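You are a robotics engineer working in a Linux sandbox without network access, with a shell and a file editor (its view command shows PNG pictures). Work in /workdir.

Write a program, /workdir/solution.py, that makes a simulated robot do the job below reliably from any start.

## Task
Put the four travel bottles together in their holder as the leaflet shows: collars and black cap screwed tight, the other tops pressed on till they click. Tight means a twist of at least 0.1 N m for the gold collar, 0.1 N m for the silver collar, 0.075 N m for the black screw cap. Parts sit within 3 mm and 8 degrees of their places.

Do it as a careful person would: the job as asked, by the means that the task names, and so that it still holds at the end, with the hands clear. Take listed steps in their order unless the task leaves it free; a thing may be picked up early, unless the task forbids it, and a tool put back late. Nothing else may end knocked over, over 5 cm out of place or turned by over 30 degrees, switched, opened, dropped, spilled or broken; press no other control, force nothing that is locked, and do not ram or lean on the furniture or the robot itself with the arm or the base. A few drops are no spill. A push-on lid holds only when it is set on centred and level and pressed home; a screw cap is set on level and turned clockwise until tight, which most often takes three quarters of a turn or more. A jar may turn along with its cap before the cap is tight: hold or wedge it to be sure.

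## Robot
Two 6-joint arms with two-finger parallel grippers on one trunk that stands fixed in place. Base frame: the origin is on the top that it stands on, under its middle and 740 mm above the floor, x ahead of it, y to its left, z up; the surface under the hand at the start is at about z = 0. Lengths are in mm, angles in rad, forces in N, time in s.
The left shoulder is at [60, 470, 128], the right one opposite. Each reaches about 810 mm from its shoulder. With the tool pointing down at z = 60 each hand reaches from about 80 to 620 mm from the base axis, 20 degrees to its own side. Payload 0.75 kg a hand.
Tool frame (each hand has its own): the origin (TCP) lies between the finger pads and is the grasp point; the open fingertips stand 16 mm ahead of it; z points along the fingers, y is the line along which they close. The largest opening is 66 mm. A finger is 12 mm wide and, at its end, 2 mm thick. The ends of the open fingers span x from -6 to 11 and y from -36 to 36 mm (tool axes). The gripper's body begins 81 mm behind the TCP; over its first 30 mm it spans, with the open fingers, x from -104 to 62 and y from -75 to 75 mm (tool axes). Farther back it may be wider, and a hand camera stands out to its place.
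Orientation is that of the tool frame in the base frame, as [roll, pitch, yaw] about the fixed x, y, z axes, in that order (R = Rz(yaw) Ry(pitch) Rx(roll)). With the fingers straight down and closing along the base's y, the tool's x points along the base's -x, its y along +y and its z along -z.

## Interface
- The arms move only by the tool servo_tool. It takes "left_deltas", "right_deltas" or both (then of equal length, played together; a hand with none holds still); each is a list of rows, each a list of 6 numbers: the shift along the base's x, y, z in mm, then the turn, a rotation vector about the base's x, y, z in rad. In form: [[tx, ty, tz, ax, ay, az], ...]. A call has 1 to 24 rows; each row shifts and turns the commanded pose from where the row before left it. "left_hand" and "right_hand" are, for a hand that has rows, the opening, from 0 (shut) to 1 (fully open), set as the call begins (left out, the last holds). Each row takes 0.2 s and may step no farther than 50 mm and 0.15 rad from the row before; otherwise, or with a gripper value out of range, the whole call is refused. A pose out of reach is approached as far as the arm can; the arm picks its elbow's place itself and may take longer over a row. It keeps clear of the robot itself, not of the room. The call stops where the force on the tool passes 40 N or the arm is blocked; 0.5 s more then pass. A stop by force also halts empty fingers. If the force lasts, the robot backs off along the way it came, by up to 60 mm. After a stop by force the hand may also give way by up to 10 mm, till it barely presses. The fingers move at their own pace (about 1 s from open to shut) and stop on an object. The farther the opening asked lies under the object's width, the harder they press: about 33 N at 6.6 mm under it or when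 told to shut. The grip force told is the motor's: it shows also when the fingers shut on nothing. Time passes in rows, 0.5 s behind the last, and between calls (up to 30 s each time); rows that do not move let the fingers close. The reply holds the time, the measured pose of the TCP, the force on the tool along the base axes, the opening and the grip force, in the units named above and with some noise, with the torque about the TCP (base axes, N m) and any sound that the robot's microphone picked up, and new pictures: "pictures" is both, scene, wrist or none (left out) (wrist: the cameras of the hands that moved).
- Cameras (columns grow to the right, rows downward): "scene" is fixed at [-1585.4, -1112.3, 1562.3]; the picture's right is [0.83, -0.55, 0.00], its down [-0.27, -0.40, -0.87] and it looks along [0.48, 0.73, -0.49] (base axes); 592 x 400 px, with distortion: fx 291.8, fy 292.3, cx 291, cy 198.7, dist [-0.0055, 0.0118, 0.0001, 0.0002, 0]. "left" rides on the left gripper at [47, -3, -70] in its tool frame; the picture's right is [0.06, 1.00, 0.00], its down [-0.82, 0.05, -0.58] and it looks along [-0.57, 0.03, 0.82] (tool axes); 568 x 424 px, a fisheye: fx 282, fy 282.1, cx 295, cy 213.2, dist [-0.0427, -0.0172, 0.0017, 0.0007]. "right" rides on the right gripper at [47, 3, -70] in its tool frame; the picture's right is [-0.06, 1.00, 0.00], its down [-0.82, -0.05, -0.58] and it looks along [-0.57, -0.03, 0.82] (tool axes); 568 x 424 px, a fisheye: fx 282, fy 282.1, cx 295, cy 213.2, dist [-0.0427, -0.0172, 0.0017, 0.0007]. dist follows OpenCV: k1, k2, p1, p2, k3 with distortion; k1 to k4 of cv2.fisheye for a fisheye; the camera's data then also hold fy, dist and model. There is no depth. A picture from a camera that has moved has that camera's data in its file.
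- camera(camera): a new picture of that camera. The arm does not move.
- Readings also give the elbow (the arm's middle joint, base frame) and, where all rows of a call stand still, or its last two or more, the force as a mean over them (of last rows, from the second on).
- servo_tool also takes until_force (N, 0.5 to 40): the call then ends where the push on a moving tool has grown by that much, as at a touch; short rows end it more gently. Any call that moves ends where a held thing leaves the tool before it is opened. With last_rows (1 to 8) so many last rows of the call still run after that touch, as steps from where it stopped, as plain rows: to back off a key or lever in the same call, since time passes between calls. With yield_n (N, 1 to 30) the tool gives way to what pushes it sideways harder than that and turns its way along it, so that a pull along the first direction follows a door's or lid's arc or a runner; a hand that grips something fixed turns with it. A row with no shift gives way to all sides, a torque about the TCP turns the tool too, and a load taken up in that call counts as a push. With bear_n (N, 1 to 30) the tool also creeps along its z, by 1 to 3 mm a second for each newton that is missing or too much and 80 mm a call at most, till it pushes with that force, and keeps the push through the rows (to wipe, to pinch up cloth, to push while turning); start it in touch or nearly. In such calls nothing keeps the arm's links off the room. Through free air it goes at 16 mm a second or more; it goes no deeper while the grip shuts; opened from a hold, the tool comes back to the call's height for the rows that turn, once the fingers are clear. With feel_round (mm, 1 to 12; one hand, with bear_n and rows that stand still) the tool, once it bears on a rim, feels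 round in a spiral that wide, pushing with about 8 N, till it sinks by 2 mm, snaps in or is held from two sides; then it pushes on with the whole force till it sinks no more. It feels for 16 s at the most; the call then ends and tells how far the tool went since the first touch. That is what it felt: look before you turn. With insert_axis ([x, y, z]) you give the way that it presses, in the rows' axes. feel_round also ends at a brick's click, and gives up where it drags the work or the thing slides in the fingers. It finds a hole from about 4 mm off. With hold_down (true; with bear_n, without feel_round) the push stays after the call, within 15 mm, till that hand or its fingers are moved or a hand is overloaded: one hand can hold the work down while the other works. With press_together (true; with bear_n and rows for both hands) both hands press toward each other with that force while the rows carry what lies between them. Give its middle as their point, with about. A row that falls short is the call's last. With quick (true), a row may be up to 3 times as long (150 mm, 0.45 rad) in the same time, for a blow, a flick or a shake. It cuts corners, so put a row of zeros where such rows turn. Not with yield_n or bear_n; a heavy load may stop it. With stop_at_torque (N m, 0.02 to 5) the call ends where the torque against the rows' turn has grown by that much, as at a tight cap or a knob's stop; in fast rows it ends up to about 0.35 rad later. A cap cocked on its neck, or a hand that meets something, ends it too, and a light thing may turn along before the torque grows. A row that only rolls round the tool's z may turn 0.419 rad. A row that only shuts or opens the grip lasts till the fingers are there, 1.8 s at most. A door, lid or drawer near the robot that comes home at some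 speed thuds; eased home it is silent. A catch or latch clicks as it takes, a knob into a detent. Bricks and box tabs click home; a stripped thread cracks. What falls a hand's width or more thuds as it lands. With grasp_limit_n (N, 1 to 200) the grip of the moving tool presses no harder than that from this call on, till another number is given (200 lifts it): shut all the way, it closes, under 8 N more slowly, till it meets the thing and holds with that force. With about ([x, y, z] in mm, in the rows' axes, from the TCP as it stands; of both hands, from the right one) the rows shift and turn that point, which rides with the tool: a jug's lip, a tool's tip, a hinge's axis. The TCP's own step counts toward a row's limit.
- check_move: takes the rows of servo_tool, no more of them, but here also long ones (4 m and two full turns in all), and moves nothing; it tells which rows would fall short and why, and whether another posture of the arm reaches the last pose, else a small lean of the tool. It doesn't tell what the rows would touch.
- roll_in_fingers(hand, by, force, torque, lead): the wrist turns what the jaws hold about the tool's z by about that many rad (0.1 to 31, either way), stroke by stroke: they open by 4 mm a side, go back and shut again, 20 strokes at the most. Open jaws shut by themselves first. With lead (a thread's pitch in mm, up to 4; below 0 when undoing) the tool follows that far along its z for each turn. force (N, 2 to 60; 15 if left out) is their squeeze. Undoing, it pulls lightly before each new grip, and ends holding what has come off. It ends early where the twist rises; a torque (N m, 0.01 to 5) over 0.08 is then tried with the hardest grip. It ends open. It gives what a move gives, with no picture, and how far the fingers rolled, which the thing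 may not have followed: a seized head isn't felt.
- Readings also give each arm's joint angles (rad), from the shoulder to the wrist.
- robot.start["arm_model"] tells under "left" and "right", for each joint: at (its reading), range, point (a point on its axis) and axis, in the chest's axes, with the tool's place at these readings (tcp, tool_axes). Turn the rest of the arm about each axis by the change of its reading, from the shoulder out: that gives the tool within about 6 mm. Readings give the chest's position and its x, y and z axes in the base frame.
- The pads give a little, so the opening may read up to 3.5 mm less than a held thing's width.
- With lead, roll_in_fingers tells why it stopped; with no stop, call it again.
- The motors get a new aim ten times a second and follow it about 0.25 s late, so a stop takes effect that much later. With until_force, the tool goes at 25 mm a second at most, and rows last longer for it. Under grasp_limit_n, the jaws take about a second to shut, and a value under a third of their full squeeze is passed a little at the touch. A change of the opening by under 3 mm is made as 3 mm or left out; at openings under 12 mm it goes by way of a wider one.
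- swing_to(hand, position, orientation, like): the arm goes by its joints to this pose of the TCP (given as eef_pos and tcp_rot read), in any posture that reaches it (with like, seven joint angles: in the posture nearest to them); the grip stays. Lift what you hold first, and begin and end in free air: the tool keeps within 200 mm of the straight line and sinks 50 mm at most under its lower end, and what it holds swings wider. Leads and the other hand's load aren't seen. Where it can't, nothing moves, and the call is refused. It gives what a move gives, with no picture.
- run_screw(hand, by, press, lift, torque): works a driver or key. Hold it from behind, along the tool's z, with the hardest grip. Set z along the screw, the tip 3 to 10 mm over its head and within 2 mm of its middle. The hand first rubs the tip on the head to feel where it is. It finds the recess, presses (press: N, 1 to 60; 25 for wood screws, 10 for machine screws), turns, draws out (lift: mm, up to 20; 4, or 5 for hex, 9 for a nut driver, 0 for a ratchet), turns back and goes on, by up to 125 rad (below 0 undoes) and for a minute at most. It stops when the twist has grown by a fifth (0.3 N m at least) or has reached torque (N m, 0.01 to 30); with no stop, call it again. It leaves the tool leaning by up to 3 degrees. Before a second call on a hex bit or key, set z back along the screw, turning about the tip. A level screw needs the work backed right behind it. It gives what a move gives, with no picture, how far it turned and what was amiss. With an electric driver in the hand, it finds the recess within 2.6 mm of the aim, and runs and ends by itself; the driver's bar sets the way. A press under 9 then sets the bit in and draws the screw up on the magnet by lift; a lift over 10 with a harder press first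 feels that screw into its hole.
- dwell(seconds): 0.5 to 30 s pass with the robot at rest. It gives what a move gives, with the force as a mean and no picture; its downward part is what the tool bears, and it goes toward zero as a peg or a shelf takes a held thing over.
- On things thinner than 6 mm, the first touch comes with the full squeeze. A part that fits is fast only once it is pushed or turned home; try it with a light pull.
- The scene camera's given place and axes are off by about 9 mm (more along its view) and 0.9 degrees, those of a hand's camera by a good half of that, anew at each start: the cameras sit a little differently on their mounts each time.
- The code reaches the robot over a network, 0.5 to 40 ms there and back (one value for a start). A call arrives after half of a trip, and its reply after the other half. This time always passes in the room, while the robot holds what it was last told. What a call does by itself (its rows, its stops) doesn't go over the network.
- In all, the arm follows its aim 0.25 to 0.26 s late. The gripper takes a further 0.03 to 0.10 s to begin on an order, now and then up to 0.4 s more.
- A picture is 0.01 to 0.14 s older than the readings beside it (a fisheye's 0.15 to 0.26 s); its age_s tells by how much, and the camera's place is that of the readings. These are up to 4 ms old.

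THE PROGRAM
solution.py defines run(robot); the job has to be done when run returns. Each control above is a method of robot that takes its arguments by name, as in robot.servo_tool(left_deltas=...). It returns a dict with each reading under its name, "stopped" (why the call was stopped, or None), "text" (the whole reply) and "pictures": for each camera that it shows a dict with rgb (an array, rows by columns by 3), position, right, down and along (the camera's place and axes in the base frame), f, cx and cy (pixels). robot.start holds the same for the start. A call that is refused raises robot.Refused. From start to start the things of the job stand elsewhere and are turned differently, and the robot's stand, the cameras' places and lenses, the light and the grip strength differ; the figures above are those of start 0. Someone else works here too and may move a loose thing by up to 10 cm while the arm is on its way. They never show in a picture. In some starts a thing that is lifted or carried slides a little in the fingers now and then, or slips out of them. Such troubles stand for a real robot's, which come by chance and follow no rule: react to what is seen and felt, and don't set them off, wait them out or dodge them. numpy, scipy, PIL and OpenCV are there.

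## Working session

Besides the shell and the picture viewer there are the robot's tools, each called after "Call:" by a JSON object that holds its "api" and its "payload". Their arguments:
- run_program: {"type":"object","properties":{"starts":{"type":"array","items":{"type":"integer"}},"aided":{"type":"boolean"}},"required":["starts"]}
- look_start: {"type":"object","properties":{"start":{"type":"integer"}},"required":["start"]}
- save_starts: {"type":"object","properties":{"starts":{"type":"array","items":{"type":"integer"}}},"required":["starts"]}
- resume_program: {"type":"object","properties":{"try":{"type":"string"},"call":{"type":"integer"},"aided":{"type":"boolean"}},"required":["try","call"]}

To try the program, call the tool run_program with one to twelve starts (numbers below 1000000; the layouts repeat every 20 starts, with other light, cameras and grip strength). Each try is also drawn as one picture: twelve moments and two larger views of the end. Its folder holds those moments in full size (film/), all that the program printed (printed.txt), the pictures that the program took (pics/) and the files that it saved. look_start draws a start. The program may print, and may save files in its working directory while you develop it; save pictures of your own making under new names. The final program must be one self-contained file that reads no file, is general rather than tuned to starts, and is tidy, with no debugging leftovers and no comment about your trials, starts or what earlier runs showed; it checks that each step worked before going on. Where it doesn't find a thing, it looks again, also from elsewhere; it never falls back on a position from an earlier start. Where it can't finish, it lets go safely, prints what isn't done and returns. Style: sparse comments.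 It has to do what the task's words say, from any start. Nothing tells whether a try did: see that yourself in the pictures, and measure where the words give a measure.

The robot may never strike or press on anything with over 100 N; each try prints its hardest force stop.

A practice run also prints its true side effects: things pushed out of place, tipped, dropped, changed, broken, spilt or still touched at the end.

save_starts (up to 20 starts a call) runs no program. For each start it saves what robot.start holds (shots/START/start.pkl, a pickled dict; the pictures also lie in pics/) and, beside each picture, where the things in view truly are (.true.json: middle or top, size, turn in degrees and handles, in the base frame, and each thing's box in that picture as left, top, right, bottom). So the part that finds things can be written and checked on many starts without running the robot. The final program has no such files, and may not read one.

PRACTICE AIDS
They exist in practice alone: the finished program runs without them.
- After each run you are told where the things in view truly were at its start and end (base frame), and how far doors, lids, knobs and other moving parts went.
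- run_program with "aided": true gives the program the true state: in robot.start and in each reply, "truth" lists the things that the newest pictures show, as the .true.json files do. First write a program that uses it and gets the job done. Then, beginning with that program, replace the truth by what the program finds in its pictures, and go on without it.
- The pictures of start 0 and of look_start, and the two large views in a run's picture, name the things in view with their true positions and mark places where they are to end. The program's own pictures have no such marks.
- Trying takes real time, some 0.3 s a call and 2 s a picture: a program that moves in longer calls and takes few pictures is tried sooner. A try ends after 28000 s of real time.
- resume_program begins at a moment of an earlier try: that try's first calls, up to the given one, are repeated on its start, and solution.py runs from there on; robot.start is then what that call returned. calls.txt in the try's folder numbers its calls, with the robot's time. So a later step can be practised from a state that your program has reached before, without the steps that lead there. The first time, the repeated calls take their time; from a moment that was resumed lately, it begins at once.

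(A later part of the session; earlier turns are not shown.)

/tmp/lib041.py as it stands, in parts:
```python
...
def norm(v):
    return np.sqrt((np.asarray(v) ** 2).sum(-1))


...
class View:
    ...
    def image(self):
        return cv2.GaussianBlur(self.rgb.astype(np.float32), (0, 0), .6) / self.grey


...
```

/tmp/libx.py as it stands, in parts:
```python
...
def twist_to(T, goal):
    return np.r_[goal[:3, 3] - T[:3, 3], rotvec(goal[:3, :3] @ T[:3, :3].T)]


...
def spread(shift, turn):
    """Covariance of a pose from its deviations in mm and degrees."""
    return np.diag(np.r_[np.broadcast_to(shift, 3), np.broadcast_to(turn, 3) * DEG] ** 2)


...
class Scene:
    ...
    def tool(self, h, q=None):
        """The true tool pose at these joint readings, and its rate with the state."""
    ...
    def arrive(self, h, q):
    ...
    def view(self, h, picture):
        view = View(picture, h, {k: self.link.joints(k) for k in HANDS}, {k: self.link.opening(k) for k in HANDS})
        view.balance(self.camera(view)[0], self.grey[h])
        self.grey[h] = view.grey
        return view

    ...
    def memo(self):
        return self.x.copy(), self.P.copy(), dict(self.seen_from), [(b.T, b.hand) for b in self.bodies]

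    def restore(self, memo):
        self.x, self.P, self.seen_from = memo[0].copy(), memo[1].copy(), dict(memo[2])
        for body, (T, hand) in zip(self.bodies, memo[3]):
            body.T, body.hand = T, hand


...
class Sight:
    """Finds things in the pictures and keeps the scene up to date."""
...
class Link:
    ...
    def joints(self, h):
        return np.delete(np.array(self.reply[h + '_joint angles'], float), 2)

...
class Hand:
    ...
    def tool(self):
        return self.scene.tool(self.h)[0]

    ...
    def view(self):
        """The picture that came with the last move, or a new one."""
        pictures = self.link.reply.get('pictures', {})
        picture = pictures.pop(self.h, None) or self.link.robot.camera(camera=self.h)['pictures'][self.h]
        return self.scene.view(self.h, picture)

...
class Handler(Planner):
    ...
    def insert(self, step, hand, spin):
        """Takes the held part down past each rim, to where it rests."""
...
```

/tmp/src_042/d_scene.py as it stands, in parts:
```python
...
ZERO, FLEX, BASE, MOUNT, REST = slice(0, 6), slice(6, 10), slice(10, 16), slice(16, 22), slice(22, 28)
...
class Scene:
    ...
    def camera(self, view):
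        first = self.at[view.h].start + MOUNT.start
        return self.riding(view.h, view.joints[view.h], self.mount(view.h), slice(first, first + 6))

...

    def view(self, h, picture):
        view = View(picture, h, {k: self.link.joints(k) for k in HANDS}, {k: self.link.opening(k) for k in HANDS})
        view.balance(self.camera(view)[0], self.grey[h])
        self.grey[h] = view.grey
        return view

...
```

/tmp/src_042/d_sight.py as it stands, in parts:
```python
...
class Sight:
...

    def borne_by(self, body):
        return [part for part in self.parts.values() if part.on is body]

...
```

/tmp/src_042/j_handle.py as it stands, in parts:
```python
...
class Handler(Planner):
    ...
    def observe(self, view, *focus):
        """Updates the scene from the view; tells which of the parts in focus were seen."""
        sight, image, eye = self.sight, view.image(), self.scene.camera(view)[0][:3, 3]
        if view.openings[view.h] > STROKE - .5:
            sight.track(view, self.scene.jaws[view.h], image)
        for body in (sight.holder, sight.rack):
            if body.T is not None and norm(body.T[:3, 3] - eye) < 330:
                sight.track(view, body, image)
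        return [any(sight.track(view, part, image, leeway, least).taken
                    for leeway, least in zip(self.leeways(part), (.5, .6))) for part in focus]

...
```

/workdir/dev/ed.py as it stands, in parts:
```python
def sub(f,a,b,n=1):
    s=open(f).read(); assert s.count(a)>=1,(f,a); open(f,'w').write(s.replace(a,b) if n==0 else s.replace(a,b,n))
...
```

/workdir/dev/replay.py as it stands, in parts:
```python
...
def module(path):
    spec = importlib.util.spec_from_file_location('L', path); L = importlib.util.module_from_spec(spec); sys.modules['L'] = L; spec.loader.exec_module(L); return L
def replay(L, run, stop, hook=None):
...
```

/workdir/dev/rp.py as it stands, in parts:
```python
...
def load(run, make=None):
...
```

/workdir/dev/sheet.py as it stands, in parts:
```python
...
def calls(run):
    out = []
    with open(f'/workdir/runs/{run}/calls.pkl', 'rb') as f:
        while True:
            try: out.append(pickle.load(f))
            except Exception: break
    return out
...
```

```bash
cd /workdir && cat src/g_hand.py src/f_room.py src/h_desk.py
```

```text
# ---------------------------------------------------------------- one hand

PAD = np.array([0, 0, 10.])


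def through(postures, step=.04):
    """Closely spaced postures on the line through the given ones."""
    return [q for a, b in zip(postures, postures[1:]) for q in np.linspace(a, b, int(abs(b - a).max() / step) + 2)[1:]]


class Hand:
    """Moves in the scene's true coordinates."""

    def __init__(self, link, h, sight, room):
        self.link, self.h, self.sight, self.scene, self.room = link, h, sight, sight.scene, room
        self.arm = Arm(link, h)
        self.bound_for, self.mishaps = self.arm.q, []

    @property
    def tool(self):
        return self.scene.tool(self.h)[0]

    @property
    def opening(self):
        return self.link.opening(self.h)

    @property
    def held(self):
        return next((b for b in self.scene.bodies if b.hand == self.h and b.T is not None), None)

    def gap_at(self, q, opening):
        load = self.held and (self.held.shape, self.held.T)
        return min(self.room.gap(self.scene.tool(self.h, q)[0], opening, load=load), self.room.arm_gap(self.h, q))

    def qualms(self, q):
        """The cost of going back to a posture in which something went wrong."""
        return sum(3 * math.exp(-(norm(q - mishap) / .35) ** 2) for mishap in self.mishaps)

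    def raised(self, q, by):
        """The posture that much higher, drawn in toward the shoulder as far as need be."""
        T = fk(self.h, q)
        inward = unit((shoulder(self.h) - T[:3, 3]) * [1, 1, 0])
        for back in (0, 25, 50, 80, -40, 120) if by else ():
            higher = ik(self.h, shifted(T, by * UP + back * inward))
            if slack(higher) > 0:
                return higher
        return q

    def route(self, goal, opening):
        """The posture after each row on the lowest way that keeps clear, even with its corners cut."""
        start, best = self.arm.q, (-np.inf, None)
        ends = [(fk(self.h, q)[:3, 3], .6 * self.gap_at(q, opening)) for q in (start, goal)]
        for detour, z in itertools.product(range(3), (0, 110, 160, 210, 270, 330)):
            a, b = (self.raised(q, max(0, z - p[2])) for q, (p, _) in zip((start, goal), ends))
            middle = (a + b) / 2
            if detour:
                middle[:5] = (middle[0], min(a[0], b[0]) - .3)[detour - 1], -.3, 1.7, 0, 1.5
            path = self.arm.paced_along(through([start, a, middle, b, goal]), .75 if self.held else .95)
            spare = 1.
            for q in through([start, *(path[1:] + path[:-1]) / 2, goal]):
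                here = fk(self.h, q)[:3, 3]
                wanted = min([16] + [gap + .15 * norm(here - p) for p, gap in ends])
                spare = min(spare, self.gap_at(q, opening) - wanted)
                if spare < min(best[0], 0):
                    break
            if spare > best[0]:
                best = spare, path
            if spare >= 0:
                break
        if best[0] < -10:
            raise Trouble('no clear way')
        return best[1]

    def travel(self, goal, opening=None, look=False):
        """Takes the joints to `goal` through free air."""
        self.bound_for = goal
        path = self.route(goal, max(self.opening, opening or 0))
        if not self.arm.follow(path, opening=opening, pictures='wrist' if look else 'none'):
            raise Blocked('stopped on the way')

    def line_to(self, goal):
        start = self.tool
        twist = twist_to(start, goal)
        n = int(max(norm(twist[:3]) / 8, norm(twist[3:]) / .05)) + 1
        path = [self.scene.joints_for(self.h, nudged(start, twist * k / n)) for k in range(1, n + 1)]
        if any(q is None for q in path):
            raise Trouble('out of reach')
        return path

    def move(self, goal, speed=.35, look=False, **options):
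        return self.arm.run(self.line_to(goal), speed, pictures='wrist' if look else 'none', **options)

    def rise(self, by, **options):
        while by > 10 and self.scene.joints_for(self.h, shifted(self.tool, by * UP)) is None:
            by -= 5
        return self.move(shifted(self.tool, by * UP), **options)

    def miss(self, goal, point):
        """The twist from the tool's pose to `goal`, about a point that rides with the tool."""
        return twist_to(self.tool @ pose(p=point), goal @ pose(p=point))

    def ease(self, goal, point=PAD, speed=.15, look=False, **options):
        """A short move. The waist follows small steps poorly, so it keeps still where the wrist can stand in."""
        path = self.line_to(goal)
        J = carry_over(goal[:3, :3] @ point) @ jacobian(self.h, path[-1])
        weights = np.array([1, 1, 1, 20, 20, 20])
        step = np.r_[1, np.linalg.lstsq(J[:, 1:] * weights[:, None], -J[:, 0] * weights, rcond=None)[0]]
        if norm((J @ step)[3:]) * abs(path[-1][0] - self.arm.q[0]) < DEG:
            path = [q + step * (self.arm.q[0] - q[0]) for q in path]
        return self.arm.run(path, speed, pictures='wrist' if look else 'none', **options)

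    def settle(self, goal, point=PAD, within=1., height=1.2, tries=6):
        for _ in range(tries):
            if self.arm.bearing:
                goal = shifted(goal, max(0, 1.5 - self.miss(goal, point)[2]) * UP)
            miss = self.miss(goal, point)
            there = norm(miss[:2]) < within and abs(miss[2]) < height and norm(miss[3:]) < 1.6 * DEG
            if there or self.link.reply['stopped'] or not self.ease(goal, point):
                break

    def push(self, force, rows=4, roll=0., line=None, **options):
        """Leads the joints by as much as it takes to bear down with that force, rolling the tool meanwhile.

        With `line`, a posture, the tool keeps to the upright line and the lean that it has there.
        """
        arm = self.arm
        q = arm.q + [0, 0, 0, 0, 0, SIDE[self.h] * roll]
        if line is not None:
            T, kept = fk(self.h, q), fk(self.h, line)
            q = ik(self.h, pose(turn_onto(T[:3, 2], kept[:3, 2]) @ T[:3, :3], [*kept[:2, 3], T[2, 3]]))
        lead = jacobian(self.h, q)[2] * -force / 1000 / STIFFNESS
        aim = q - arm.sag(q) + lead + np.clip(2 * lead, -arm.play, arm.play)
        return arm.send([arm.aim + (aim - arm.aim) * k / rows for k in range(1, rows + 1)], **options)

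    def view(self):
        """The picture that came with the last move, or a new one."""
        pictures = self.link.reply.get('pictures', {})
        picture = pictures.pop(self.h, None) or self.link.robot.camera(camera=self.h)['pictures'][self.h]
        return self.scene.view(self.h, picture)

    def grip(self, opening, rows=3):
        self.arm.send([], rows, opening)
# ---------------------------------------------------------------- keeping clear

def finger_points():
    depth, points = (-16, 36, 52, 80), []
    for z in (16, 12, 8, 3, -3, -10, -18, -27, -36, -46, -56, -68):
        x0, x1, y0, y1 = (np.interp(-z, depth, v) for v in
                          ((-6, -22, -26, -24), (10, 21, 26, 24), (0, 5, 7, 7), (2.5, 24, 27, 27)))
        points += [(x, y, z) for x in np.linspace(x0, x1, 3 if z > -15 else 4) for y in (y0, y1)]
    return np.array(points)


def skin(shape, spacing):
    points = []
    for solid in shape.solids:
        low, high = solid.corners.min(0), solid.corners.max(0)
        grid = np.stack(np.meshgrid(*[np.linspace(a, b, int((b - a) / spacing) + 2) for a, b in zip(low, high)]), -1)
        points.append(grid[((grid == low) | (grid == high)).any(-1)])
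    return np.vstack(points)


FINGER_POINTS, WRIST_POINTS = finger_points(), skin(WRIST_PARTS, 24)


def fingers_apart(opening):
    points = FINGER_POINTS + [0, opening / 2, 0]
    return np.vstack([points, points * [1, -1, 1]])


def distance_to(points, shapes, limit):
    """Each point's distance to the nearest of the placed shapes, where that is under `limit`."""
    nearest, low, high = np.full(len(points), float(limit)), points.min(0) - limit, points.max(0) + limit
    for shape, T in shapes:
        centre, half = apply(T, shape.centre), abs(T[:3, :3]) @ (shape.high - shape.centre)
        if (centre + half > low).all() and (centre - half < high).all():
            near = np.nonzero((abs(points - centre) < half + limit).all(1))[0]
            if len(near):
                nearest[near] = np.minimum(nearest[near], shape.distance((points[near] - T[:3, 3]) @ T[:3, :3]))
    return nearest


def base_gap(q):
    """How far the hand keeps from the zone round the arm's own base that the robot won't enter."""
    points = apply(fk('left', q), [(2, 35, -18), (2, -35, -18), (-5.5, 24, -98), (-5.5, -24, -98)])
    return (norm(points - [*shoulder('left')[:2], 19]) - [143, 143, 178, 178]).min()


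class Room:
    """How far a hand keeps from everything else."""

    def __init__(self, scene):
        self.scene, self.background = scene, []

    def shapes(self, skip=()):
        things = [(b.shape, b.T) for b in self.scene.bodies if b.T is not None and not b.hand and b not in skip]
        return STANDING + self.background + things + [(LEAFLET_BERTH, T) for shape, T in things if shape is LEAFLET]

    def gap(self, tool, opening, skip=(), load=None, floor=0., limit=20.):
        """The least clearance of the hand, and of its load (a shape and its pose in the tool), in mm."""
        near = np.vstack([fingers_apart(opening)] + ([apply(load[1], load[0].corners[::2])] if load else []))
        near, far = apply(tool, near), apply(tool, WRIST_POINTS)
        points, room = np.vstack([near, far]), np.r_[np.zeros(len(near)), np.full(len(far), 6.)]
        return min((distance_to(points, self.shapes(skip), limit + 6) - room).min(), limit,
                   near[:, 2].min() + floor, far[:, 2].min() - 6)

    def arm_gap(self, h, q):
        _, joints, _ = chain(h, q)
        points = joints[2] + np.linspace(0, 1, 9)[:, None] * (joints[3] - joints[2])
        forearm = min(distance_to(points, self.shapes()[len(STANDING):], 70).min(), points[:, 2].min()) - 45
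        return min(forearm, base_gap(q) + 18)
# ---------------------------------------------------------------- looking round with both hands

# Tool stations for the right hand (mirrored for the left): x, y, z, heading, tilt.
NEAR = [(250, -110, 230, 25, 0), (300, -20, 210, 55, 15), (170, -60, 200, 0, 20), (140, -240, 220, 20, -12),
        (260, -380, 220, 0, -5)]
OUTER = [(400, -430, 220, -15, 0), (470, -300, 220, 0, 10), (400, -130, 220, 10, 0), (270, -350, 220, 60, -15),
         (110, -290, 240, -10, -15), (50, -230, 220, -50, -15)]
CHANGES = (0, 0, 0, 0, 0), (25, -30, 30, 25, 0), (-15, -20, -25, -20, 5), (0, 0, 50, 0, 0)
PARKED = (250, -480, 260, 0, 0)


def station(h, x, y, z, heading, tilt):
    return ik(h, pose(tool_axes(SIDE[h] * heading * DEG, tilt * DEG), [x, SIDE[h] * y, z]))


def strain(q):
    """How awkward a posture is."""
    wrist = .25 * q[3] ** 2 + ramp(q[4], .7, .15) + .04 * q[5] ** 2
    return wrist + 3 * ramp(slack(q), .25, 0) ** 2 + 10 * ramp(base_gap(q), 30, -10)


class Desk:
    """Both hands. Only one works at a time, while the other is parked."""

    def __init__(self, robot):
        self.link = Link(robot)
        self.sight = Sight(self.link)
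        self.scene, self.parts = self.sight.scene, self.sight.parts
        self.room = Room(self.scene)
        self.hands = {h: Hand(self.link, h, self.sight, self.room) for h in HANDS}
        self.active = 'left'

    def use(self, h):
        if h != self.active:
            self.hands[self.active].travel(station(self.active, *PARKED), STROKE)
            self.active = h
        return self.hands[h]

    def survey(self, stations, change=0):
        """A picture from each station with each hand, drawn back where the station has no room."""
        views = []
        for h in (OTHER[self.active], self.active):
            hand = self.use(h)
            for x, *rest in np.add(stations, CHANGES[change % len(CHANGES)]):
                postures = [station(h, x - back, *rest) for back in (0, 40, 80, 120)]
                q = next((q for q in postures if slack(q) > 0 and hand.gap_at(q, STROKE) > 5), None)
                if q is not None:
                    hand.travel(q, STROKE, look=True)
                    views.append(hand.view())
        return views

    def look_at(self, point, headings, distance=130., slopes=(35, 50, 20)):
        """Takes a camera that far from the point, looking along one of the headings; None if neither can get there."""
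        best = 9., None, None
        for h, heading, (k, slope), aside in itertools.product(HANDS, headings, enumerate(slopes), (0, -20, 20)):
            hand, sightline = self.hands[h], tool_axes(heading, slope * DEG)[:, 2]
            R = tool_axes(heading + aside * DEG, (slope - 25) * DEG)
            tool = pose(R, point - distance * sightline - R @ self.scene.mount(h)[:3, 3])
            q = ik(h, tool)
            if slack(q) > .05 and base_gap(q) > 20:
                cost = strain(q) + hand.qualms(q) + .4 * k + .015 * abs(aside) + .7 * (h != self.active)
                q = self.scene.joints_for(h, tool) if cost < best[0] else None
                if q is not None and hand.gap_at(q, STROKE) > 12:
                    best = cost, h, q
        if best[1]:
            hand = self.use(best[1])
            hand.travel(best[2], STROKE, look=True)
            return hand.view()
```

```bash
cd /workdir && sed -n 60,156p src/a_geo.py && cat /tmp/k1.py && cat dev/m_job.py | head -120
```

```text
    T[:3, :3], T[:3, 3] = R, p
    return T


def inv(T):
    return pose(T[:3, :3].T, -T[:3, :3].T @ T[:3, 3])


def apply(T, P):
    return np.asarray(P) @ T[:3, :3].T + T[:3, 3]


def shifted(T, d):
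    return pose(T[:3, :3], T[:3, 3] + d)


def nudged(T, twist):
    return pose(rot(twist[3:6]) @ T[:3, :3], T[:3, 3] + twist[:3])


def twist_to(T, goal):
    return np.r_[goal[:3, 3] - T[:3, 3], rotvec(goal[:3, :3] @ T[:3, :3].T)]


def carry_over(lever):
    """Maps a twist about one point to the same twist about the point `lever` away."""
    A = np.eye(6)
    A[:3, 3:] = cross(np.eye(3), lever).T
    return A


def turn_onto(a, b):
    c = cross(a, b)
    return rot(unit(c) * math.atan2(norm(c), a @ b))


def tool_axes(heading, tilt):
    """Fingers down, leaning forward along `heading` by `tilt`; the camera is behind them."""
    return rz(heading) @ ry(math.pi - tilt)


def shoulder(h):
    return np.array([60., -470. * SIDE[h], 128.])


def chain(h, q):
    """Tool pose, and a point and the axis of each joint."""
    s, base = SIDE[h], shoulder(h)
    R1 = rz(s * q[0])
    elbow = base + R1 @ ry(q[1]) @ np.array([UPPER_ARM[0], 0, UPPER_ARM[1]])
    R3 = R1 @ ry(q[1] + q[2])
    wrist = elbow + FOREARM * R3[:, 2]
    R4 = R3 @ rz(s * q[3])
    R = R4 @ ry(q[4]) @ rz(s * q[5])
    points = np.array([base, base, elbow, wrist, wrist, wrist])
    axes = np.array([s * UP, R1[:, 1], R1[:, 1], s * R3[:, 2], R4[:, 1], s * R[:, 2]])
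    return pose(R, wrist + WRIST * R[:, 2]), points, axes


def fk(h, q):
    return chain(h, q)[0]


def jacobian(h, q):
    T, points, axes = chain(h, q)
    return np.r_[cross(axes, T[:3, 3] - points).T, axes.T]


def ik(h, T):
    s, a, b = SIDE[h], math.hypot(*UPPER_ARM), FOREARM
    x, y, z = T[:3, 3] - WRIST * T[:3, 2] - shoulder(h)
    d = math.sqrt(x * x + y * y + z * z)
    if not 60 < d < a + b:
        return None
    azimuth = math.atan2(y, x)
    upper = math.atan2(math.hypot(x, y), z) - math.acos((a * a + d * d - b * b) / (2 * a * d))
    fore = upper + math.pi - math.acos((a * a + b * b - d * d) / (2 * a * b))
    lift = upper - math.atan2(*UPPER_ARM)
    M = (rz(azimuth) @ ry(fore)).T @ T[:3, :3]
    return np.array([s * azimuth, lift, fore - lift, s * math.atan2(M[1, 2], M[0, 2]),
                     math.acos(min(1, max(-1, M[2, 2]))), s * math.atan2(M[2, 1], -M[2, 0])])


def slack(q):
    """Distance to the nearest joint limit; negative where the posture is not allowed."""
    return -1. if q is None else min((q - JOINT_MIN).min(), (JOINT_MAX - q).min())


def gravity_load(h, q):
    T, points, axes = chain(h, q)
    masses = ((.8, .35 * points[1] + .65 * points[2], 2), (.35, .6 * points[2] + .4 * points[3], 3),
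              (.4, .2 * points[2] + .8 * points[3], 4), (.7, points[3] + 85 * T[:3, 2] - 8 * T[:3, 0], 6))
    torque = np.zeros(6)
    for mass, centre, n in masses:
        arm = (centre - points[:n]) / 1000
        torque[:n] += 9.81 * mass * (axes[:n, 1] * arm[:, 0] - axes[:n, 0] * arm[:, 1])
    return torque
import sys; sys.path.insert(0,'/workdir/dev')
from at import *
import glob
src='\n\n'.join(open(f).read() for f in sorted(glob.glob('/tmp/src_%s/*.py'%sys.argv[4]))); open('/tmp/libx.py','w').write(src)
L=module('/tmp/libx.py'); run,lo,hi=sys.argv[1],int(sys.argv[2]),int(sys.argv[3]); tp=[]
f0=L.Sight.track
def track(s,view,body,image=None,leeway=None,least=.55):
    a=s.scene.placed(body)[0][:3,3].copy(); r=f0(s,view,body,image,leeway,least)
    if tp[0].n>=lo: T=s.scene.placed(body)[0]; print(tp[0].n,view.h[0],body.name,r.taken,'%.2f'%r.quality,r.count,'%.0f'%r.surprise,a.round(1),T[:3,3].round(1),'%.1f'%np.degrees(np.arccos(T[2,2])),s.holder.T[:2,3].round(1))
    return r
L.Sight.track=track
replay(L,run,hi,tp.append)
def wrap(cls, name, before=None, after=None):
    f = getattr(cls, name)
    def g(s, *a, **k):
        if before: before(s, *a)
        r = f(s, *a, **k)
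        if after: after(s, r, *a)
        return r
    setattr(cls, name, g)
wrap(Sight, 'find', before=lambda s, p, *a: setattr(p, 'score', 0.))
wrap(Sight, 'try_poses', after=lambda s, r, p, *a: setattr(p, 'score', max(getattr(p, 'score', 0), r[0])))
def key(step, g): return [k for k, v in step.grips.items() if v is g][0]
def est(d, p):
    T = d.scene.placed(p)[0]; return '[%.0f %.0f z%.0f tilt%.0f]' % (*apply(T, p.shape.centre)[:2], T[2, 3], np.degrees(np.arccos(np.clip(T[2, 2], -1, 1))))
def a_observe(d, r, view, *focus):
    note(d.scene, view, ','.join(p.name for p in focus))
    if focus and not r[-1]: log('    unseen', focus[-1].name, tr(focus[-1].name))
    for p in focus:
        if p.hand:
            w = p.T[:3, 3] + d.grip.at * p.T[:3, 2] - (d.grip.T[:3, 3] + d.grip.at * d.grip.T[:3, 2]); a = np.degrees(norm(cross(p.T[:3, 2], d.grip.T[:3, 2])))
            t = REC.truth.get(p.name); T = d.scene.placed(p)[0]; e = np.degrees(np.arccos(np.clip(T[2, 2], -1, 1)))
            if norm(w) > 2.5 or a > 4 or t and abs(e - t['tilt']) > 3.5: log('    in hand off', w.round(1), '%.0fdeg' % a, est(d, p), tr(p.name))
def a_peck(d, r, step, hand, goal, gate, ahead, across):
    m = hand.miss(goal(0), PAD)
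    if not r: log('   peck', gate, (ahead, across), 'z %.1f' % -m[2], ft(hand), tr(step.name), tr(step.bottle))
def a_leave(d, r, step, hand):
    p = d.parts[step.name]; log('  left', 'FAST' if p.fast else '', apply(inv(d.target(step)), p.T[:3, 3]).round(1), tr(step.name), tr(step.bottle))
def a_stroke(d, r, step, hand):
    tw = d.parts[step.name].twists; log('  stroke', r, len(tw), '%.1frad' % d.parts[step.name].turned, 'med %.2f' % np.median(tw), 'max %.2f' % max(tw[:-2] or [0]), np.array(tw[-5:]), ft(hand))
wrap(Job, 'observe', after=a_observe); wrap(Job, 'peck', after=a_peck); wrap(Job, 'leave', after=a_leave); wrap(Job, 'stroke', after=a_stroke)
wrap(Job, 'take', before=lambda d, st, h, g, sp: log(st.name, 'take', h, key(st, g), est(d, d.parts[st.name]), tr(st.name)))
wrap(Job, 'set_down', after=lambda d, r, p, hand, T: log('  set down', est(d, p), tr(p.name)))
wrap(Job, 'press', after=lambda d, r, hand, *a: log('  press', r, ft(hand)))
wrap(Job, 'recover', before=lambda d, t: log('TROUBLE', repr(t), ft(d.hands[d.active])))
wrap(Job, 'seek', after=lambda d, r, p, *a: log('  found' if r else '  NOT found', p.name, '%.2f' % p.score, r and est(d, p), tr(p.name)))
def a_again(d, r):
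    log('restock', ['%s %s' % (n, tr(n)) for n, p in d.parts.items() if p.T is None or n in REC.truth and norm(p.middle - REC.truth[n]['centre']) > 16], est(d, d.parts[d.due.name]) if d.parts[d.due.name].T is not None else None, '%.2f' % d.parts[d.due.name].score, tr(d.due.name))
wrap(Job, 'take_stock_again', after=a_again)
wrap(Sight, 'is_there', after=lambda s, r, p, *a: r or log('  STALE', p.name, p.middle.round(), tr(p.name)))
wrap(Job, 'check_end', before=lambda d, p: log('  end?', p.T[:3, 2]), after=lambda d, r, p: log('  end:', p.T[:3, 2]))
wrap(Job, 'click', before=lambda d, st: log(st.name, 'click', est(d, d.parts[st.name]), tr(st.name)))
wrap(Job, 'straighten', before=lambda d, st: log(st.name, 'straighten', est(d, d.base(st)), tr(st.bottle)))
_fit = Scene.fit
def fit(s, view, image, body, noise=0.):
    r = _fit(s, view, image, body, noise)
    if _sys._getframe(1).f_code.co_name == 'press_or_lift': log('   along? %.2f %d' % (r.quality, r.count), tr(body.name))
    return r
Scene.fit = fit
wrap(Job, 'tug', after=lambda d, r, st: log(st.name, 'tug', d.parts[st.name].fast, tr(st.name), tr(st.bottle)))
def a_stock(d, r):
    log('stock', d.sight.holder.T[:2, 3].round(), d.sight.leaflet.T is not None, ' '.join('%.0f' % (100 * p.score) for p in d.parts.values()))
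    for n, p in d.parts.items():
        if p.T is None or n in REC.truth and norm(p.middle - REC.truth[n]['centre']) > 20: log('BAD STOCK', n, tr(n))
wrap(Job, 'take_stock', after=a_stock)
wrap(Job, 'carry_out', after=lambda d, r, st: st is STEPS[-1] and log('ALL DONE'))
_co = Job.carry_out
def co(d, st):
    try: return _co(d, st)
    except Exception: log('FAILED', st.name); _tb.print_exc(file=_sys.stdout); raise
Job.carry_out = co
import os as _os
START = int(_os.getcwd().split('start')[-1]) if 'start' in _os.getcwd() else -1
run = harness(run)
```

```bash
cd /workdir && cat src/e_arm.py && cat dev/replay.py
```

```text
# ---------------------------------------------------------------- driving soft joints with friction

STIFFNESS = np.array([43., 265., 227., 10.4, 37., 10.4])
JITTER = np.array([2, 3, 4, 2.5, 3.5, 3.5]) / 1000
TICK = .00153


class Trouble(Exception):
    pass


class Blocked(Trouble):
    pass


class Lost(Trouble):
    def __init__(self, part, why='not where it was'):
        super().__init__(why)
        self.part = part


class Link:
    """The robot and its latest readings."""

    def __init__(self, robot):
        self.robot, self.reply, self.heard = robot, robot.start, ''

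    def call(self, control, **arguments):
        try:
            self.reply = getattr(self.robot, control)(**arguments)
        except self.robot.Refused as refusal:
            raise Blocked(str(refusal))
        self.heard += ' '.join(line for line in self.reply['text'].splitlines() if line.startswith('heard'))
        return self.reply

    def joints(self, h):
        return np.delete(np.array(self.reply[h + '_joint angles'], float), 2)

    def opening(self, h):
        return self.reply[h + '_opening']


def paced(length, top):
    """Shares of the way after each row: a brisk start and a gentle arrival, so that no joint overshoots."""
    start, end = (.3, .6), (.04, .12, .25, .45, .7)
    for n in range(1, 999):
        steps = np.full(n, top)
        steps[:2] = np.minimum(steps[:2], start[:n])
        steps[::-1][:5] = np.minimum(steps[::-1][:5], end[:n])
        if steps.sum() >= length:
            break
    return np.cumsum(steps) / steps.sum()


def in_rows(twist):
    return np.maximum(norm(twist[..., :3]) / 48, norm(twist[..., 3:]) / .145)


class Arm:
    """Joint-space control. The aim leads each joint by its sag and by its frictional play, both learnt on the way."""
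    COMMAND, PLAY, SAG, REST = slice(0, 6), slice(6, 12), slice(12, 18), slice(18, 24)

    def __init__(self, link, h):
        self.link, self.h, self.unsent = link, h, np.zeros(3)
        self.x = np.r_[np.zeros(6), 4.5, 11, 8.5, 2.5, 2.5, 4.5, 0, 3, 2.2, 20, 15, 0, np.zeros(6)] / 1000
        self.P = np.diag(np.r_[np.zeros(6), 1.5, 3, 3, 1.5, 1.5, 1.5, 0, .7, 1, 10, 12, 0, np.full(6, 2)] ** 2) / 1e6
        self.forget_aim()

    @property
    def q(self):
        return self.link.joints(self.h)

    @property
    def play(self):
        return np.maximum(self.x[self.PLAY], .001)

    @property
    def bearing(self):
        return self.link.reply[self.h + '_ft_force'][2] > 11.5

    def sag(self, q):
        return self.x[self.SAG] * gravity_load(self.h, q) + self.x[self.REST]

    @property
    def lead(self):
        return self.aim - self.q + self.sag(self.q)

    def forget_aim(self):
        self.aim = self.q - self.sag(self.q)
        self.P[self.COMMAND], self.P[:, self.COMMAND] = 0, 0
        self.P[self.COMMAND, self.COMMAND] = spread(5, 1)

    def row(self, step):
        """The robot takes shifts in tenths of a millimetre, so what is left over goes into the next row."""
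        shift = self.unsent + step[:3]
        self.unsent = shift - shift.round(1)
        return np.r_[shift.round(1), step[3:]].tolist()

    def send(self, aims, still=1, opening=None, pictures='none', **options):
        """Plays the aims as rows; false if the robot broke off."""
        rows, last = [], fk(self.h, self.aim)
        for aim in aims:
            T = fk(self.h, aim)
            step = twist_to(last, T)
            n = int(in_rows(step) / 1.02) + 1
            rows += [self.row(step / n) for _ in range(n)]
            last, self.aim = T, aim
        rows += [[0.] * 6] * still
        if opening is not None:
            options[self.h + '_hand'] = min(1., opening / STROKE)
        for k in range(0, len(rows), 24):
            reply = self.link.call('servo_tool', **{self.h + '_deltas': rows[k:k + 24]}, **options,
                                   pictures=pictures if k + 24 >= len(rows) else 'none')
            if reply['stopped'] or 'as far as the arm can' in reply['text']:
                self.forget_aim()
                return False
        return True

    def follow(self, path, free=True, **options):
        """Takes the joints through `path`; `free` tells that nothing is touched on the way."""
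        start, play = self.q, self.play
        lead, turned, aims = np.zeros(6), start, []
        for q in path:
            going = abs(q - turned) > .6 * TICK
            lead = np.where(going, np.sign(q - turned) * play, lead)
            turned = np.where(going, q, turned)
            aims.append(q - self.sag(q) + lead)
        if not self.send(aims, **options):
            return False
        if free and not self.bearing:
            self.learn(self.q - start, lead)
        return True

    def learn(self, moved, lead):
        kept = math.exp(-norm(moved) / .5 - .03)
        self.x[self.REST] *= kept
        self.P[self.REST] *= kept
        self.P[:, self.REST] *= kept
        self.P[self.REST, self.REST] += np.eye(6) * (1 - kept ** 2) * .002 ** 2
        self.P[self.COMMAND, self.COMMAND] += spread(.06, .01)
        slid = (abs(moved) > 1.5 * TICK) & (moved * lead > 0)
        side = np.sign(np.where(slid, lead, self.lead))
        mixed = np.eye(6)
        mixed[3:, 3:] = fk(self.h, self.aim)[:3, :3]
        rates = np.linalg.solve(jacobian(self.h, self.aim), mixed)
        H = np.c_[rates, -np.diag(side), np.diag(gravity_load(self.h, self.q)), np.eye(6)]
        sigma = np.hypot(JITTER, .3 * self.play * ramp(norm(moved), .03, .3))
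        sigma[~slid & (abs(self.lead) < self.play + JITTER)] = 1
        gain = self.P @ H.T @ np.linalg.inv(H @ self.P @ H.T + np.diag(sigma ** 2))
        step = gain @ (side * self.play - self.lead)
        self.P -= gain @ H @ self.P
        self.x[6:] += step[6:]
        self.aim = self.aim + rates @ step[:6]

    def paced_along(self, postures, speed):
        """The posture after each row on the line through the postures, at `speed` times the longest row."""
        postures = np.array([self.q, *postures])
        poses = [fk(self.h, q) for q in postures]
        way = np.cumsum([0] + [in_rows(twist_to(a, b)) + 1e-6 for a, b in zip(poses, poses[1:])])
        at = paced(way[-1], speed) * way[-1]
        return np.array([np.interp(at, way, column) for column in postures.T]).T

    def run(self, postures, speed, **options):
        return self.follow(self.paced_along(postures, speed), **options)
"""replay(run, libfile, stop): runs the job on the recorded replies; returns at call `stop`"""
import sys, pickle, importlib.util, numpy as np
np.set_printoptions(precision=2,suppress=True,linewidth=200)
class Done(BaseException): pass
class Tape:
    Refused = type('Refused', (Exception,), {})
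    def __init__(s, run, stop):
        s.f = open(f'/workdir/runs/{run}/calls.pkl', 'rb'); s.start = pickle.load(s.f)[2]; s.n = 0; s.stop = stop; s.off = None
    def __getattr__(s, name):
        def call(**k):
            if s.n >= s.stop: raise Done
            try: n, kk, r = pickle.load(s.f)
            except EOFError: raise Done
            s.n += 1
            if s.off is None and (n != name or set(k) != set(kk) or any(np.shape(k[x]) != np.shape(kk[x]) or abs(np.array(k[x]) - kk[x]).max() > .05 for x in k if 'deltas' in x)):
                s.off = s.n; print('diverged at', s.n)
            return r
        return call
def module(path):
    spec = importlib.util.spec_from_file_location('L', path); L = importlib.util.module_from_spec(spec); sys.modules['L'] = L; spec.loader.exec_module(L); return L
def replay(L, run, stop, hook=None):
    tape = Tape(run, stop); jobs = []; init = L.Job.__init__
    def keep(s, r): init(s, r); jobs.append(s)
    L.Job.__init__ = keep
    if hook: hook(tape)
    try: L.run(tape)
    except Done: pass
    L.Job.__init__ = init
    return jobs[0]
```

```bash
cd /workdir && cat > /tmp/c1.py <<'E'
import pickle,sys,numpy as np
np.set_printoptions(precision=2,suppress=True,linewidth=200)
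f=open('/workdir/runs/%s/calls.pkl'%sys.argv[1],'rb'); lo,hi=int(sys.argv[2]),int(sys.argv[3]); h=sys.argv[4]
pickle.load(f); n=0
while n<hi:
    name,k,r=pickle.load(f); n+=1
    if n>=lo:
        d=np.array(k.get(h+'_deltas',np.zeros((1,6))))
        print(n,len(d),d.sum(0),'|',np.array(r[h+'_eef_pos']),np.delete(r[h+'_joint angles'],2),r[h+'_ft_force'],r[h+'_opening'],r['stopped'] or '', 'PIC' if r.get('pictures') else '')
E
python /tmp/c1.py 041_start300 276 292 left; grep -n "" runs/041_start300/out.txt | sed -n 28,48p
```

```text
276 3 [ 0.  -0.1 -2.   0.  -0.  -0. ] | [285.8 -45.8 107.8] [1.14 0.59 1.12 0.06 1.18 0.36] [1.0, -2.2, 3.2] 23.0  PIC
277 4 [  0.4   -0.2  -11.7   -0.    -0.     0.01] | [285.5 -45.7  96.8] [1.14 0.59 1.15 0.06 1.14 0.36] [-0.6, 2.8, 2.9] 23.0  
278 3 [ 0.   0.1 -2.4 -0.  -0.  -0. ] | [286.  -45.9  95.4] [1.14 0.6  1.16 0.06 1.14 0.36] [0.4, -1.1, 4.3] 23.0  
279 2 [ 0.7  -1.7  10.3  -0.01 -0.01 -0.01] | [286.3 -46.2  95.4] [1.14 0.6  1.16 0.06 1.13 0.36] [1.3, -3.6, 0.3] 23.0  
280 2 [0. 0. 0. 0. 0. 0.] | [285.6 -46.3  95.4] [1.14 0.6  1.16 0.06 1.13 0.36] [2.6, -8.0, 0.8] 66.0  
281 6 [ 1.1   0.7  42.6  -0.02 -0.   -0.01] | [284.8 -46.2 127.9] [1.14 0.58 1.08 0.07 1.23 0.34] [-0.3, -1.3, -5.1] 66.0  PIC
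282 23 [  1.3   -1.5  -10.9    0.28   0.64   2.23] | [287.1 -49.2 132.8] [1.1  0.9  0.46 0.16 1.78 2.65] [-9.7, 17.7, -3.2] 42.0  PIC
283 5 [ -9.    -6.5  -16.8    0.04   0.    -0.03] | [283.2 -52.6 116.4] [1.11 0.96 0.41 0.15 1.8  2.65] [-6.8, 16.1, -3.3] 42.0  PIC
284 3 [0. 0. 0. 0. 0. 0.] | [283.2 -52.9 115.7] [1.11 0.96 0.41 0.15 1.8  2.65] [-6.8, 17.1, -3.0] 50.0  
285 21 [-32.3  536.9  135.1    0.01  -0.23  -1.49] | [249.3 478.5 260.5] [-0.04 -0.56  1.97  0.    1.72 -0.05] [4.4, -1.8, 5.6] 66.0  
286 1 [0. 0. 0. 0. 0. 0.] | [249.3 478.5 260.5] [-0.04 -0.56  1.97  0.    1.72 -0.05] [5.8, -1.8, 4.8] 66.0  
287 1 [0. 0. 0. 0. 0. 0.] | [249.3 478.5 260.5] [-0.04 -0.56  1.97  0.    1.72 -0.05] [5.2, -1.9, 4.3] 66.0  PIC
288 1 [0. 0. 0. 0. 0. 0.] | [249.3 478.5 260.5] [-0.04 -0.56  1.97  0.    1.72 -0.05] [4.8, -1.4, 5.2] 66.0  PIC
289 1 [0. 0. 0. 0. 0. 0.] | [249.3 478.5 260.5] [-0.04 -0.56  1.97  0.    1.72 -0.05] [4.7, -2.2, 4.8] 66.0  
290 1 [0. 0. 0. 0. 0. 0.] | [249.3 478.5 260.5] [-0.04 -0.56  1.97  0.    1.72 -0.05] [5.1, -2.1, 4.1] 66.0  
291 1 [0. 0. 0. 0. 0. 0.] | [249.3 478.5 260.5] [-0.04 -0.56  1.97  0.    1.72 -0.05] [3.8, -0.7, 5.2] 66.0  
292 1 [0. 0. 0. 0. 0. 0.] | [249.3 478.5 260.5] [-0.04 -0.56  1.97  0.    1.72 -0.05] [4.9, -2.2, 4.6] 66.0  
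28:[167 341s] gold collar take right -30 [555 -345 z-0 tilt0] (553 -352 z0 yaw139 tilt0)
29:[184 381s]   left  [-0.  -0.   4.5] (290 9 z77 yaw48 tilt0) (290 9 z8 yaw180 tilt0)
30:[184 381s] gold collar take right 0 [290 14 z77 tilt0] (290 9 z77 yaw48 tilt0)
31:[222 422s]   stroke False 29 5.8rad med 0.14 max 0.19 [0.15 0.16 0.13 0.15 0.14] F[ 0 -2  8] M[-0.18  0.05  0.14] op 26.0 26N
32:[225 427s]   left  [-0.1  0.   2.1] (290 9 z75 yaw92 tilt0) (290 9 z8 yaw180 tilt0)
33:[225 427s] gold collar take right 0 [289 14 z75 tilt0] (290 9 z75 yaw92 tilt0)
34:[253 464s]   stroke True 51 10.1rad med 0.14 max 0.19 [0.11 0.12 0.14 0.41 0.45] F[ 1  3 -1] M[ 0.12  0.01 -0.12] op 25.5 26N
35:[256 469s]   left FAST [-0.1 -0.2 -0.6] (291 10 z73 yaw-135 tilt0) (291 10 z8 yaw180 tilt0)
36:[256 469s] silver collar take left 15 [381 153 z-0 tilt0] (383 147 z0 yaw-143 tilt0)
37:   MOVED 258 silver collar [383.0, 147.0, 7.0] [437.0, 180.0, 7.0] -143.0 -141.0 0
38:[258 478s]     unseen silver collar (437 180 z0 yaw-141 tilt0)
39:[259 479s]     unseen silver collar (437 180 z0 yaw-141 tilt0)
40:[259 479s] TROUBLE Lost('not where it was') F[ 1 -2  4] M[ 0.05  0.12 -0.04] op 42.0 0N
41:[263 491s]   found silver collar 0.79 [437 185 z-0 tilt0] (437 180 z0 yaw-141 tilt0)
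42:[263 491s]   end? [ 0. -0.  1.]
43:[264 497s]   end: [ 0. -0.  1.]
44:[264 497s] silver collar take left 15 [437 186 z-0 tilt0] (437 180 z0 yaw-141 tilt0)
45:[281 525s]   left  [-0.   0.   4.1] (289 -56 z71 yaw-143 tilt0) (289 -56 z8 yaw90 tilt0)
46:[281 525s] silver collar take left 0 [289 -51 z71 tilt0] (289 -56 z71 yaw-143 tilt0)
47:[283 532s] TROUBLE Trouble('not as it was') F[-7 16 -3] M[-0.03  0.03 -0.13] op 42.0 0N
48:[284 533s] silver collar take right 0 [280 -59 z71 tilt1] (289 -56 z71 yaw-143 tilt0)
```

```bash
cd /workdir && cat > /tmp/k2.py <<'E'
import sys; sys.path.insert(0,'/workdir/dev')
from at import *
import glob
src='\n\n'.join(open(f).read() for f in sorted(glob.glob('/tmp/src_%s/*.py'%sys.argv[4]))); open('/tmp/libx.py','w').write(src)
L=module('/tmp/libx.py'); run,lo,hi=sys.argv[1],int(sys.argv[2]),int(sys.argv[3]); tp=[]
f0=L.Sight.track
def track(s,view,body,image=None,leeway=None,least=.55):
    if body is s.holder and tp[0].n>=lo:
        sc=s.scene; memo=sc.memo(); sc.arrive(view.h,view.joints[view.h])
        for sh,tu in ((2,.7),(4,1.5),(7,2)):
            m2=sc.memo(); first=sc.at[view.h].start+22; a=sc.tool(view.h)[0]
            sc.P[first:first+6,first:first+6]+=L.spread(sh,tu)
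            r=f0(s,view,body,image); t=L.twist_to(a,sc.tool(view.h)[0])
            print(tp[0].n,'  inflated',sh,r.taken,'%.2f'%r.quality,r.count,'%.0f'%r.surprise,t[:3],np.degrees(t[3:])); sc.restore(m2)
        sc.restore(memo)
    r=f0(s,view,body,image,leeway,least)
    if tp[0].n>=lo: print(tp[0].n,view.h[0],body.name,r.taken,'%.2f'%r.quality,r.count,'%.0f'%r.surprise)
    return r
L.Sight.track=track
replay(L,run,hi,tp.append)
E
python /tmp/k2.py 041_start300 281 283 041
```

```text
281 l jaws True 0.93 186 0
281   inflated 2 True 0.96 126 0 [ 0.06 -0.32 -1.39] [-0.03 -0.1   0.07]
281   inflated 4 True 0.95 125 0 [-0.08 -0.46 -1.44] [ 0.03 -0.19  0.07]
281   inflated 7 True 0.96 125 0 [ 0.05 -0.46 -1.42] [ 0.02 -0.11  0.06]
281 l holder True 0.95 125 2
281 l dropper bottle True 0.96 53 0
281 l pipette True 0.98 21 1
281 l silver collar True 0.69 76 0
282   inflated 2 True 0.82 176 12 [ 4.15  4.84 -0.14] [ 0.22 -0.45  1.18]
282   inflated 4 True 0.82 178 4 [ 4.91  5.4  -0.83] [ 0.15 -0.03  1.19]
282   inflated 7 True 0.82 177 2 [ 5.38  5.48 -0.93] [0.12 0.23 1.19]
282 l holder False 0.74 159 51
282 l rack False 0.00 0 0
282 l dropper bottle True 0.64 47 25
282 l pipette True 0.98 14 0
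282 l silver collar True 0.52 70 1
283   inflated 2 True 0.69 147 20 [ 6.87 -0.11  0.1 ] [ 0.02 -1.16  1.9 ]
283   inflated 4 True 0.68 147 5 [ 6.78 -0.01  0.17] [ 0.02 -1.21  1.91]
283   inflated 7 True 0.69 148 2 [ 8.03  0.02 -0.  ] [ 0.03 -0.4   1.92]
283 l holder False 0.00 127 0
283 l rack False 0.00 0 0
283 l dropper bottle False 0.00 49 0
283 l dropper bottle True 0.69 53 16
283 l pipette True 0.76 16 0
283 l silver collar True 0.60 76 1
```

```bash
cd /workdir && cat > /tmp/e1.py <<'E'
import sys; sys.path.insert(0,'/workdir/dev')
from ed import *
sub('src/d_scene.py','''    def view(self, h, picture):
''','''    def unsettle(self, h):
        self.P[self.at[h], self.at[h]][REST, REST] += spread(3, 1)

    def view(self, h, picture):
''')
sub('src/d_sight.py','''    def borne_by(self, body):
''','''    def take_bearings(self, view, image):
        """Tracks the fixtures nearby. Where the holder doesn't fit, the hand may be unusually far off its readings."""
        scene, eye = self.scene, self.scene.camera(view)[0][:3, 3]
        for body in (self.holder, self.rack):
            if body.T is not None and norm(body.T[:3, 3] - eye) < 330:
                fit = self.track(view, body, image)
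                if body is self.holder and fit.count > 80 and not fit.taken:
                    memo = scene.memo()
                    scene.unsettle(view.h)
                    if not self.track(view, body, image, least=.65).taken:
                        scene.restore(memo)

    def borne_by(self, body):
''')
sub('src/j_handle.py','''        sight, image, eye = self.sight, view.image(), self.scene.camera(view)[0][:3, 3]
''','''        sight, image = self.sight, view.image()
''')
sub('src/j_handle.py','''        for body in (sight.holder, sight.rack):
            if body.T is not None and norm(body.T[:3, 3] - eye) < 330:
                sight.track(view, body, image)
''','''        sight.take_bearings(view, image)
''')
E
cat dev/ed.py; python /tmp/e1.py && rm -rf /tmp/src_t && cp -r /tmp/src_041 /tmp/src_t && cd /tmp && sed 's#src/#/tmp/src_t/#' /tmp/e1.py > /tmp/e2.py && python /tmp/e2.py; cd /workdir && python /tmp/k1.py 041_start300 282 283 t
```

```text
def sub(f,a,b,n=1):
    s=open(f).read(); assert s.count(a)>=1,(f,a); open(f,'w').write(s.replace(a,b) if n==0 else s.replace(a,b,n))
def cut(f,a,b,new):
    s=open(f).read(); i=s.index(a); j=s.index(b,i) if b else len(s); open(f,'w').write(s[:i]+new+s[j:])
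282 l holder False 0.74 159 51 [289.8 -75.2   0. ] [289.8 -75.2   0. ] 0.0 [289.8 -75.2]
282 l holder True 0.82 178 7 [289.8 -75.2   0. ] [289.8 -75.2   0. ] 0.0 [289.8 -75.2]
282 l rack False 0.00 0 0 [ 351.5 -364.5    0. ] [ 351.5 -364.5    0. ] 0.0 [289.8 -75.2]
282 l dropper bottle True 0.77 45 3 [289.2 -50.9   7.9] [289.  -50.5   8. ] 0.1 [289.8 -75.2]
282 l pipette True 0.97 15 4 [289.1 -50.5  18.8] [289.2 -50.7  18.6] 0.2 [289.8 -75.2]
282 l silver collar True 0.56 72 0 [289.  -50.7  71. ] [289.  -50.7  71.1] 0.2 [289.8 -75.2]
diverged at 283
283 l holder False 0.00 133 0 [289.8 -75.2   0. ] [289.8 -75.2   0. ] 0.0 [289.8 -75.2]
283 l holder True 0.78 165 9 [289.8 -75.2   0. ] [289.8 -75.2   0. ] 0.0 [289.8 -75.2]
283 l rack False 0.00 0 0 [ 351.5 -364.5    0. ] [ 351.5 -364.5    0. ] 0.0 [289.8 -75.2]
283 l dropper bottle True 0.75 50 2 [289.1 -50.6   8. ] [289.  -50.5   8. ] 0.1 [289.8 -75.2]
283 l pipette True 0.79 18 1 [289.1 -50.5  18.6] [289.1 -50.5  18.5] 0.2 [289.8 -75.2]
283 l silver collar True 0.61 76 2 [289.  -50.6  71.1] [289.  -50.6  71.1] 0.4 [289.8 -75.2]
```

```bash
cd /workdir && cat > /tmp/c2.py <<'E'
import pickle,sys,glob,numpy as np
np.set_printoptions(precision=2,suppress=True,linewidth=200)
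for d in sorted(glob.glob('/workdir/runs/041_*')+glob.glob('/workdir/runs/052_*')):
    try: f=open(d+'/calls.pkl','rb')
    except Exception: continue
    pickle.load(f); n=0; out=[]; last=-9
    while True:
        try: name,k,r=pickle.load(f); n+=1
        except EOFError: break
        for h in ('left','right'):
            if h+'_deltas' in k and r.get('pictures'):
                q=np.delete(r[h+'_joint angles'],2)
                if q[2]<.62 and n>30:
                    out.append('%d%s(%.2f F%.0f)'%(n,h[0],q[2],np.hypot(*r[h+'_ft_force'][:2])))
    print(d.split('/')[-1],' '.join(out))
E
python /tmp/c2.py; grep -n "JOINT_M" src/a_geo.py | head -3
```

```text
041_start285 
041_start290 93r(0.53 F23)
041_start291 293r(0.55 F9) 332r(0.45 F3) 334r(0.55 F22) 335r(0.59 F23) 363r(0.49 F22) 486r(0.62 F23)
041_start292 
041_start293 
041_start294 
041_start295 
041_start296 
041_start297 
041_start298 455r(0.56 F15) 546r(0.50 F13) 556r(0.49 F19)
041_start299 90l(0.53 F22) 99l(0.58 F21)
041_start300 282l(0.46 F20) 283l(0.41 F17) 435r(0.54 F8)
052_start425 72l(0.61 F22)
052_start432 
052_start457 97r(0.49 F10)
052_start461 
052_start463 148r(0.56 F6) 159r(0.55 F23) 183r(0.43 F22) 184r(0.50 F12) 197r(0.48 F24)
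052_start474 160r(0.59 F19) 497l(0.57 F8)
052_start481 517l(0.55 F20)
052_start483 147r(0.53 F26) 155r(0.57 F21)
052_start487 366l(0.51 F3)
052_start488 52r(0.59 F6) 147r(0.58 F5)
052_start554 
052_start557 82r(0.56 F23)
18:JOINT_MIN = np.array([-1.2, -1.1, .36, -2.3, .15, -2.95])
19:JOINT_MAX = np.array([2.6, 1.17, 2.95, 2.3, 2.13, 2.95])
145:    return -1. if q is None else min((q - JOINT_MIN).min(), (JOINT_MAX - q).min())
```

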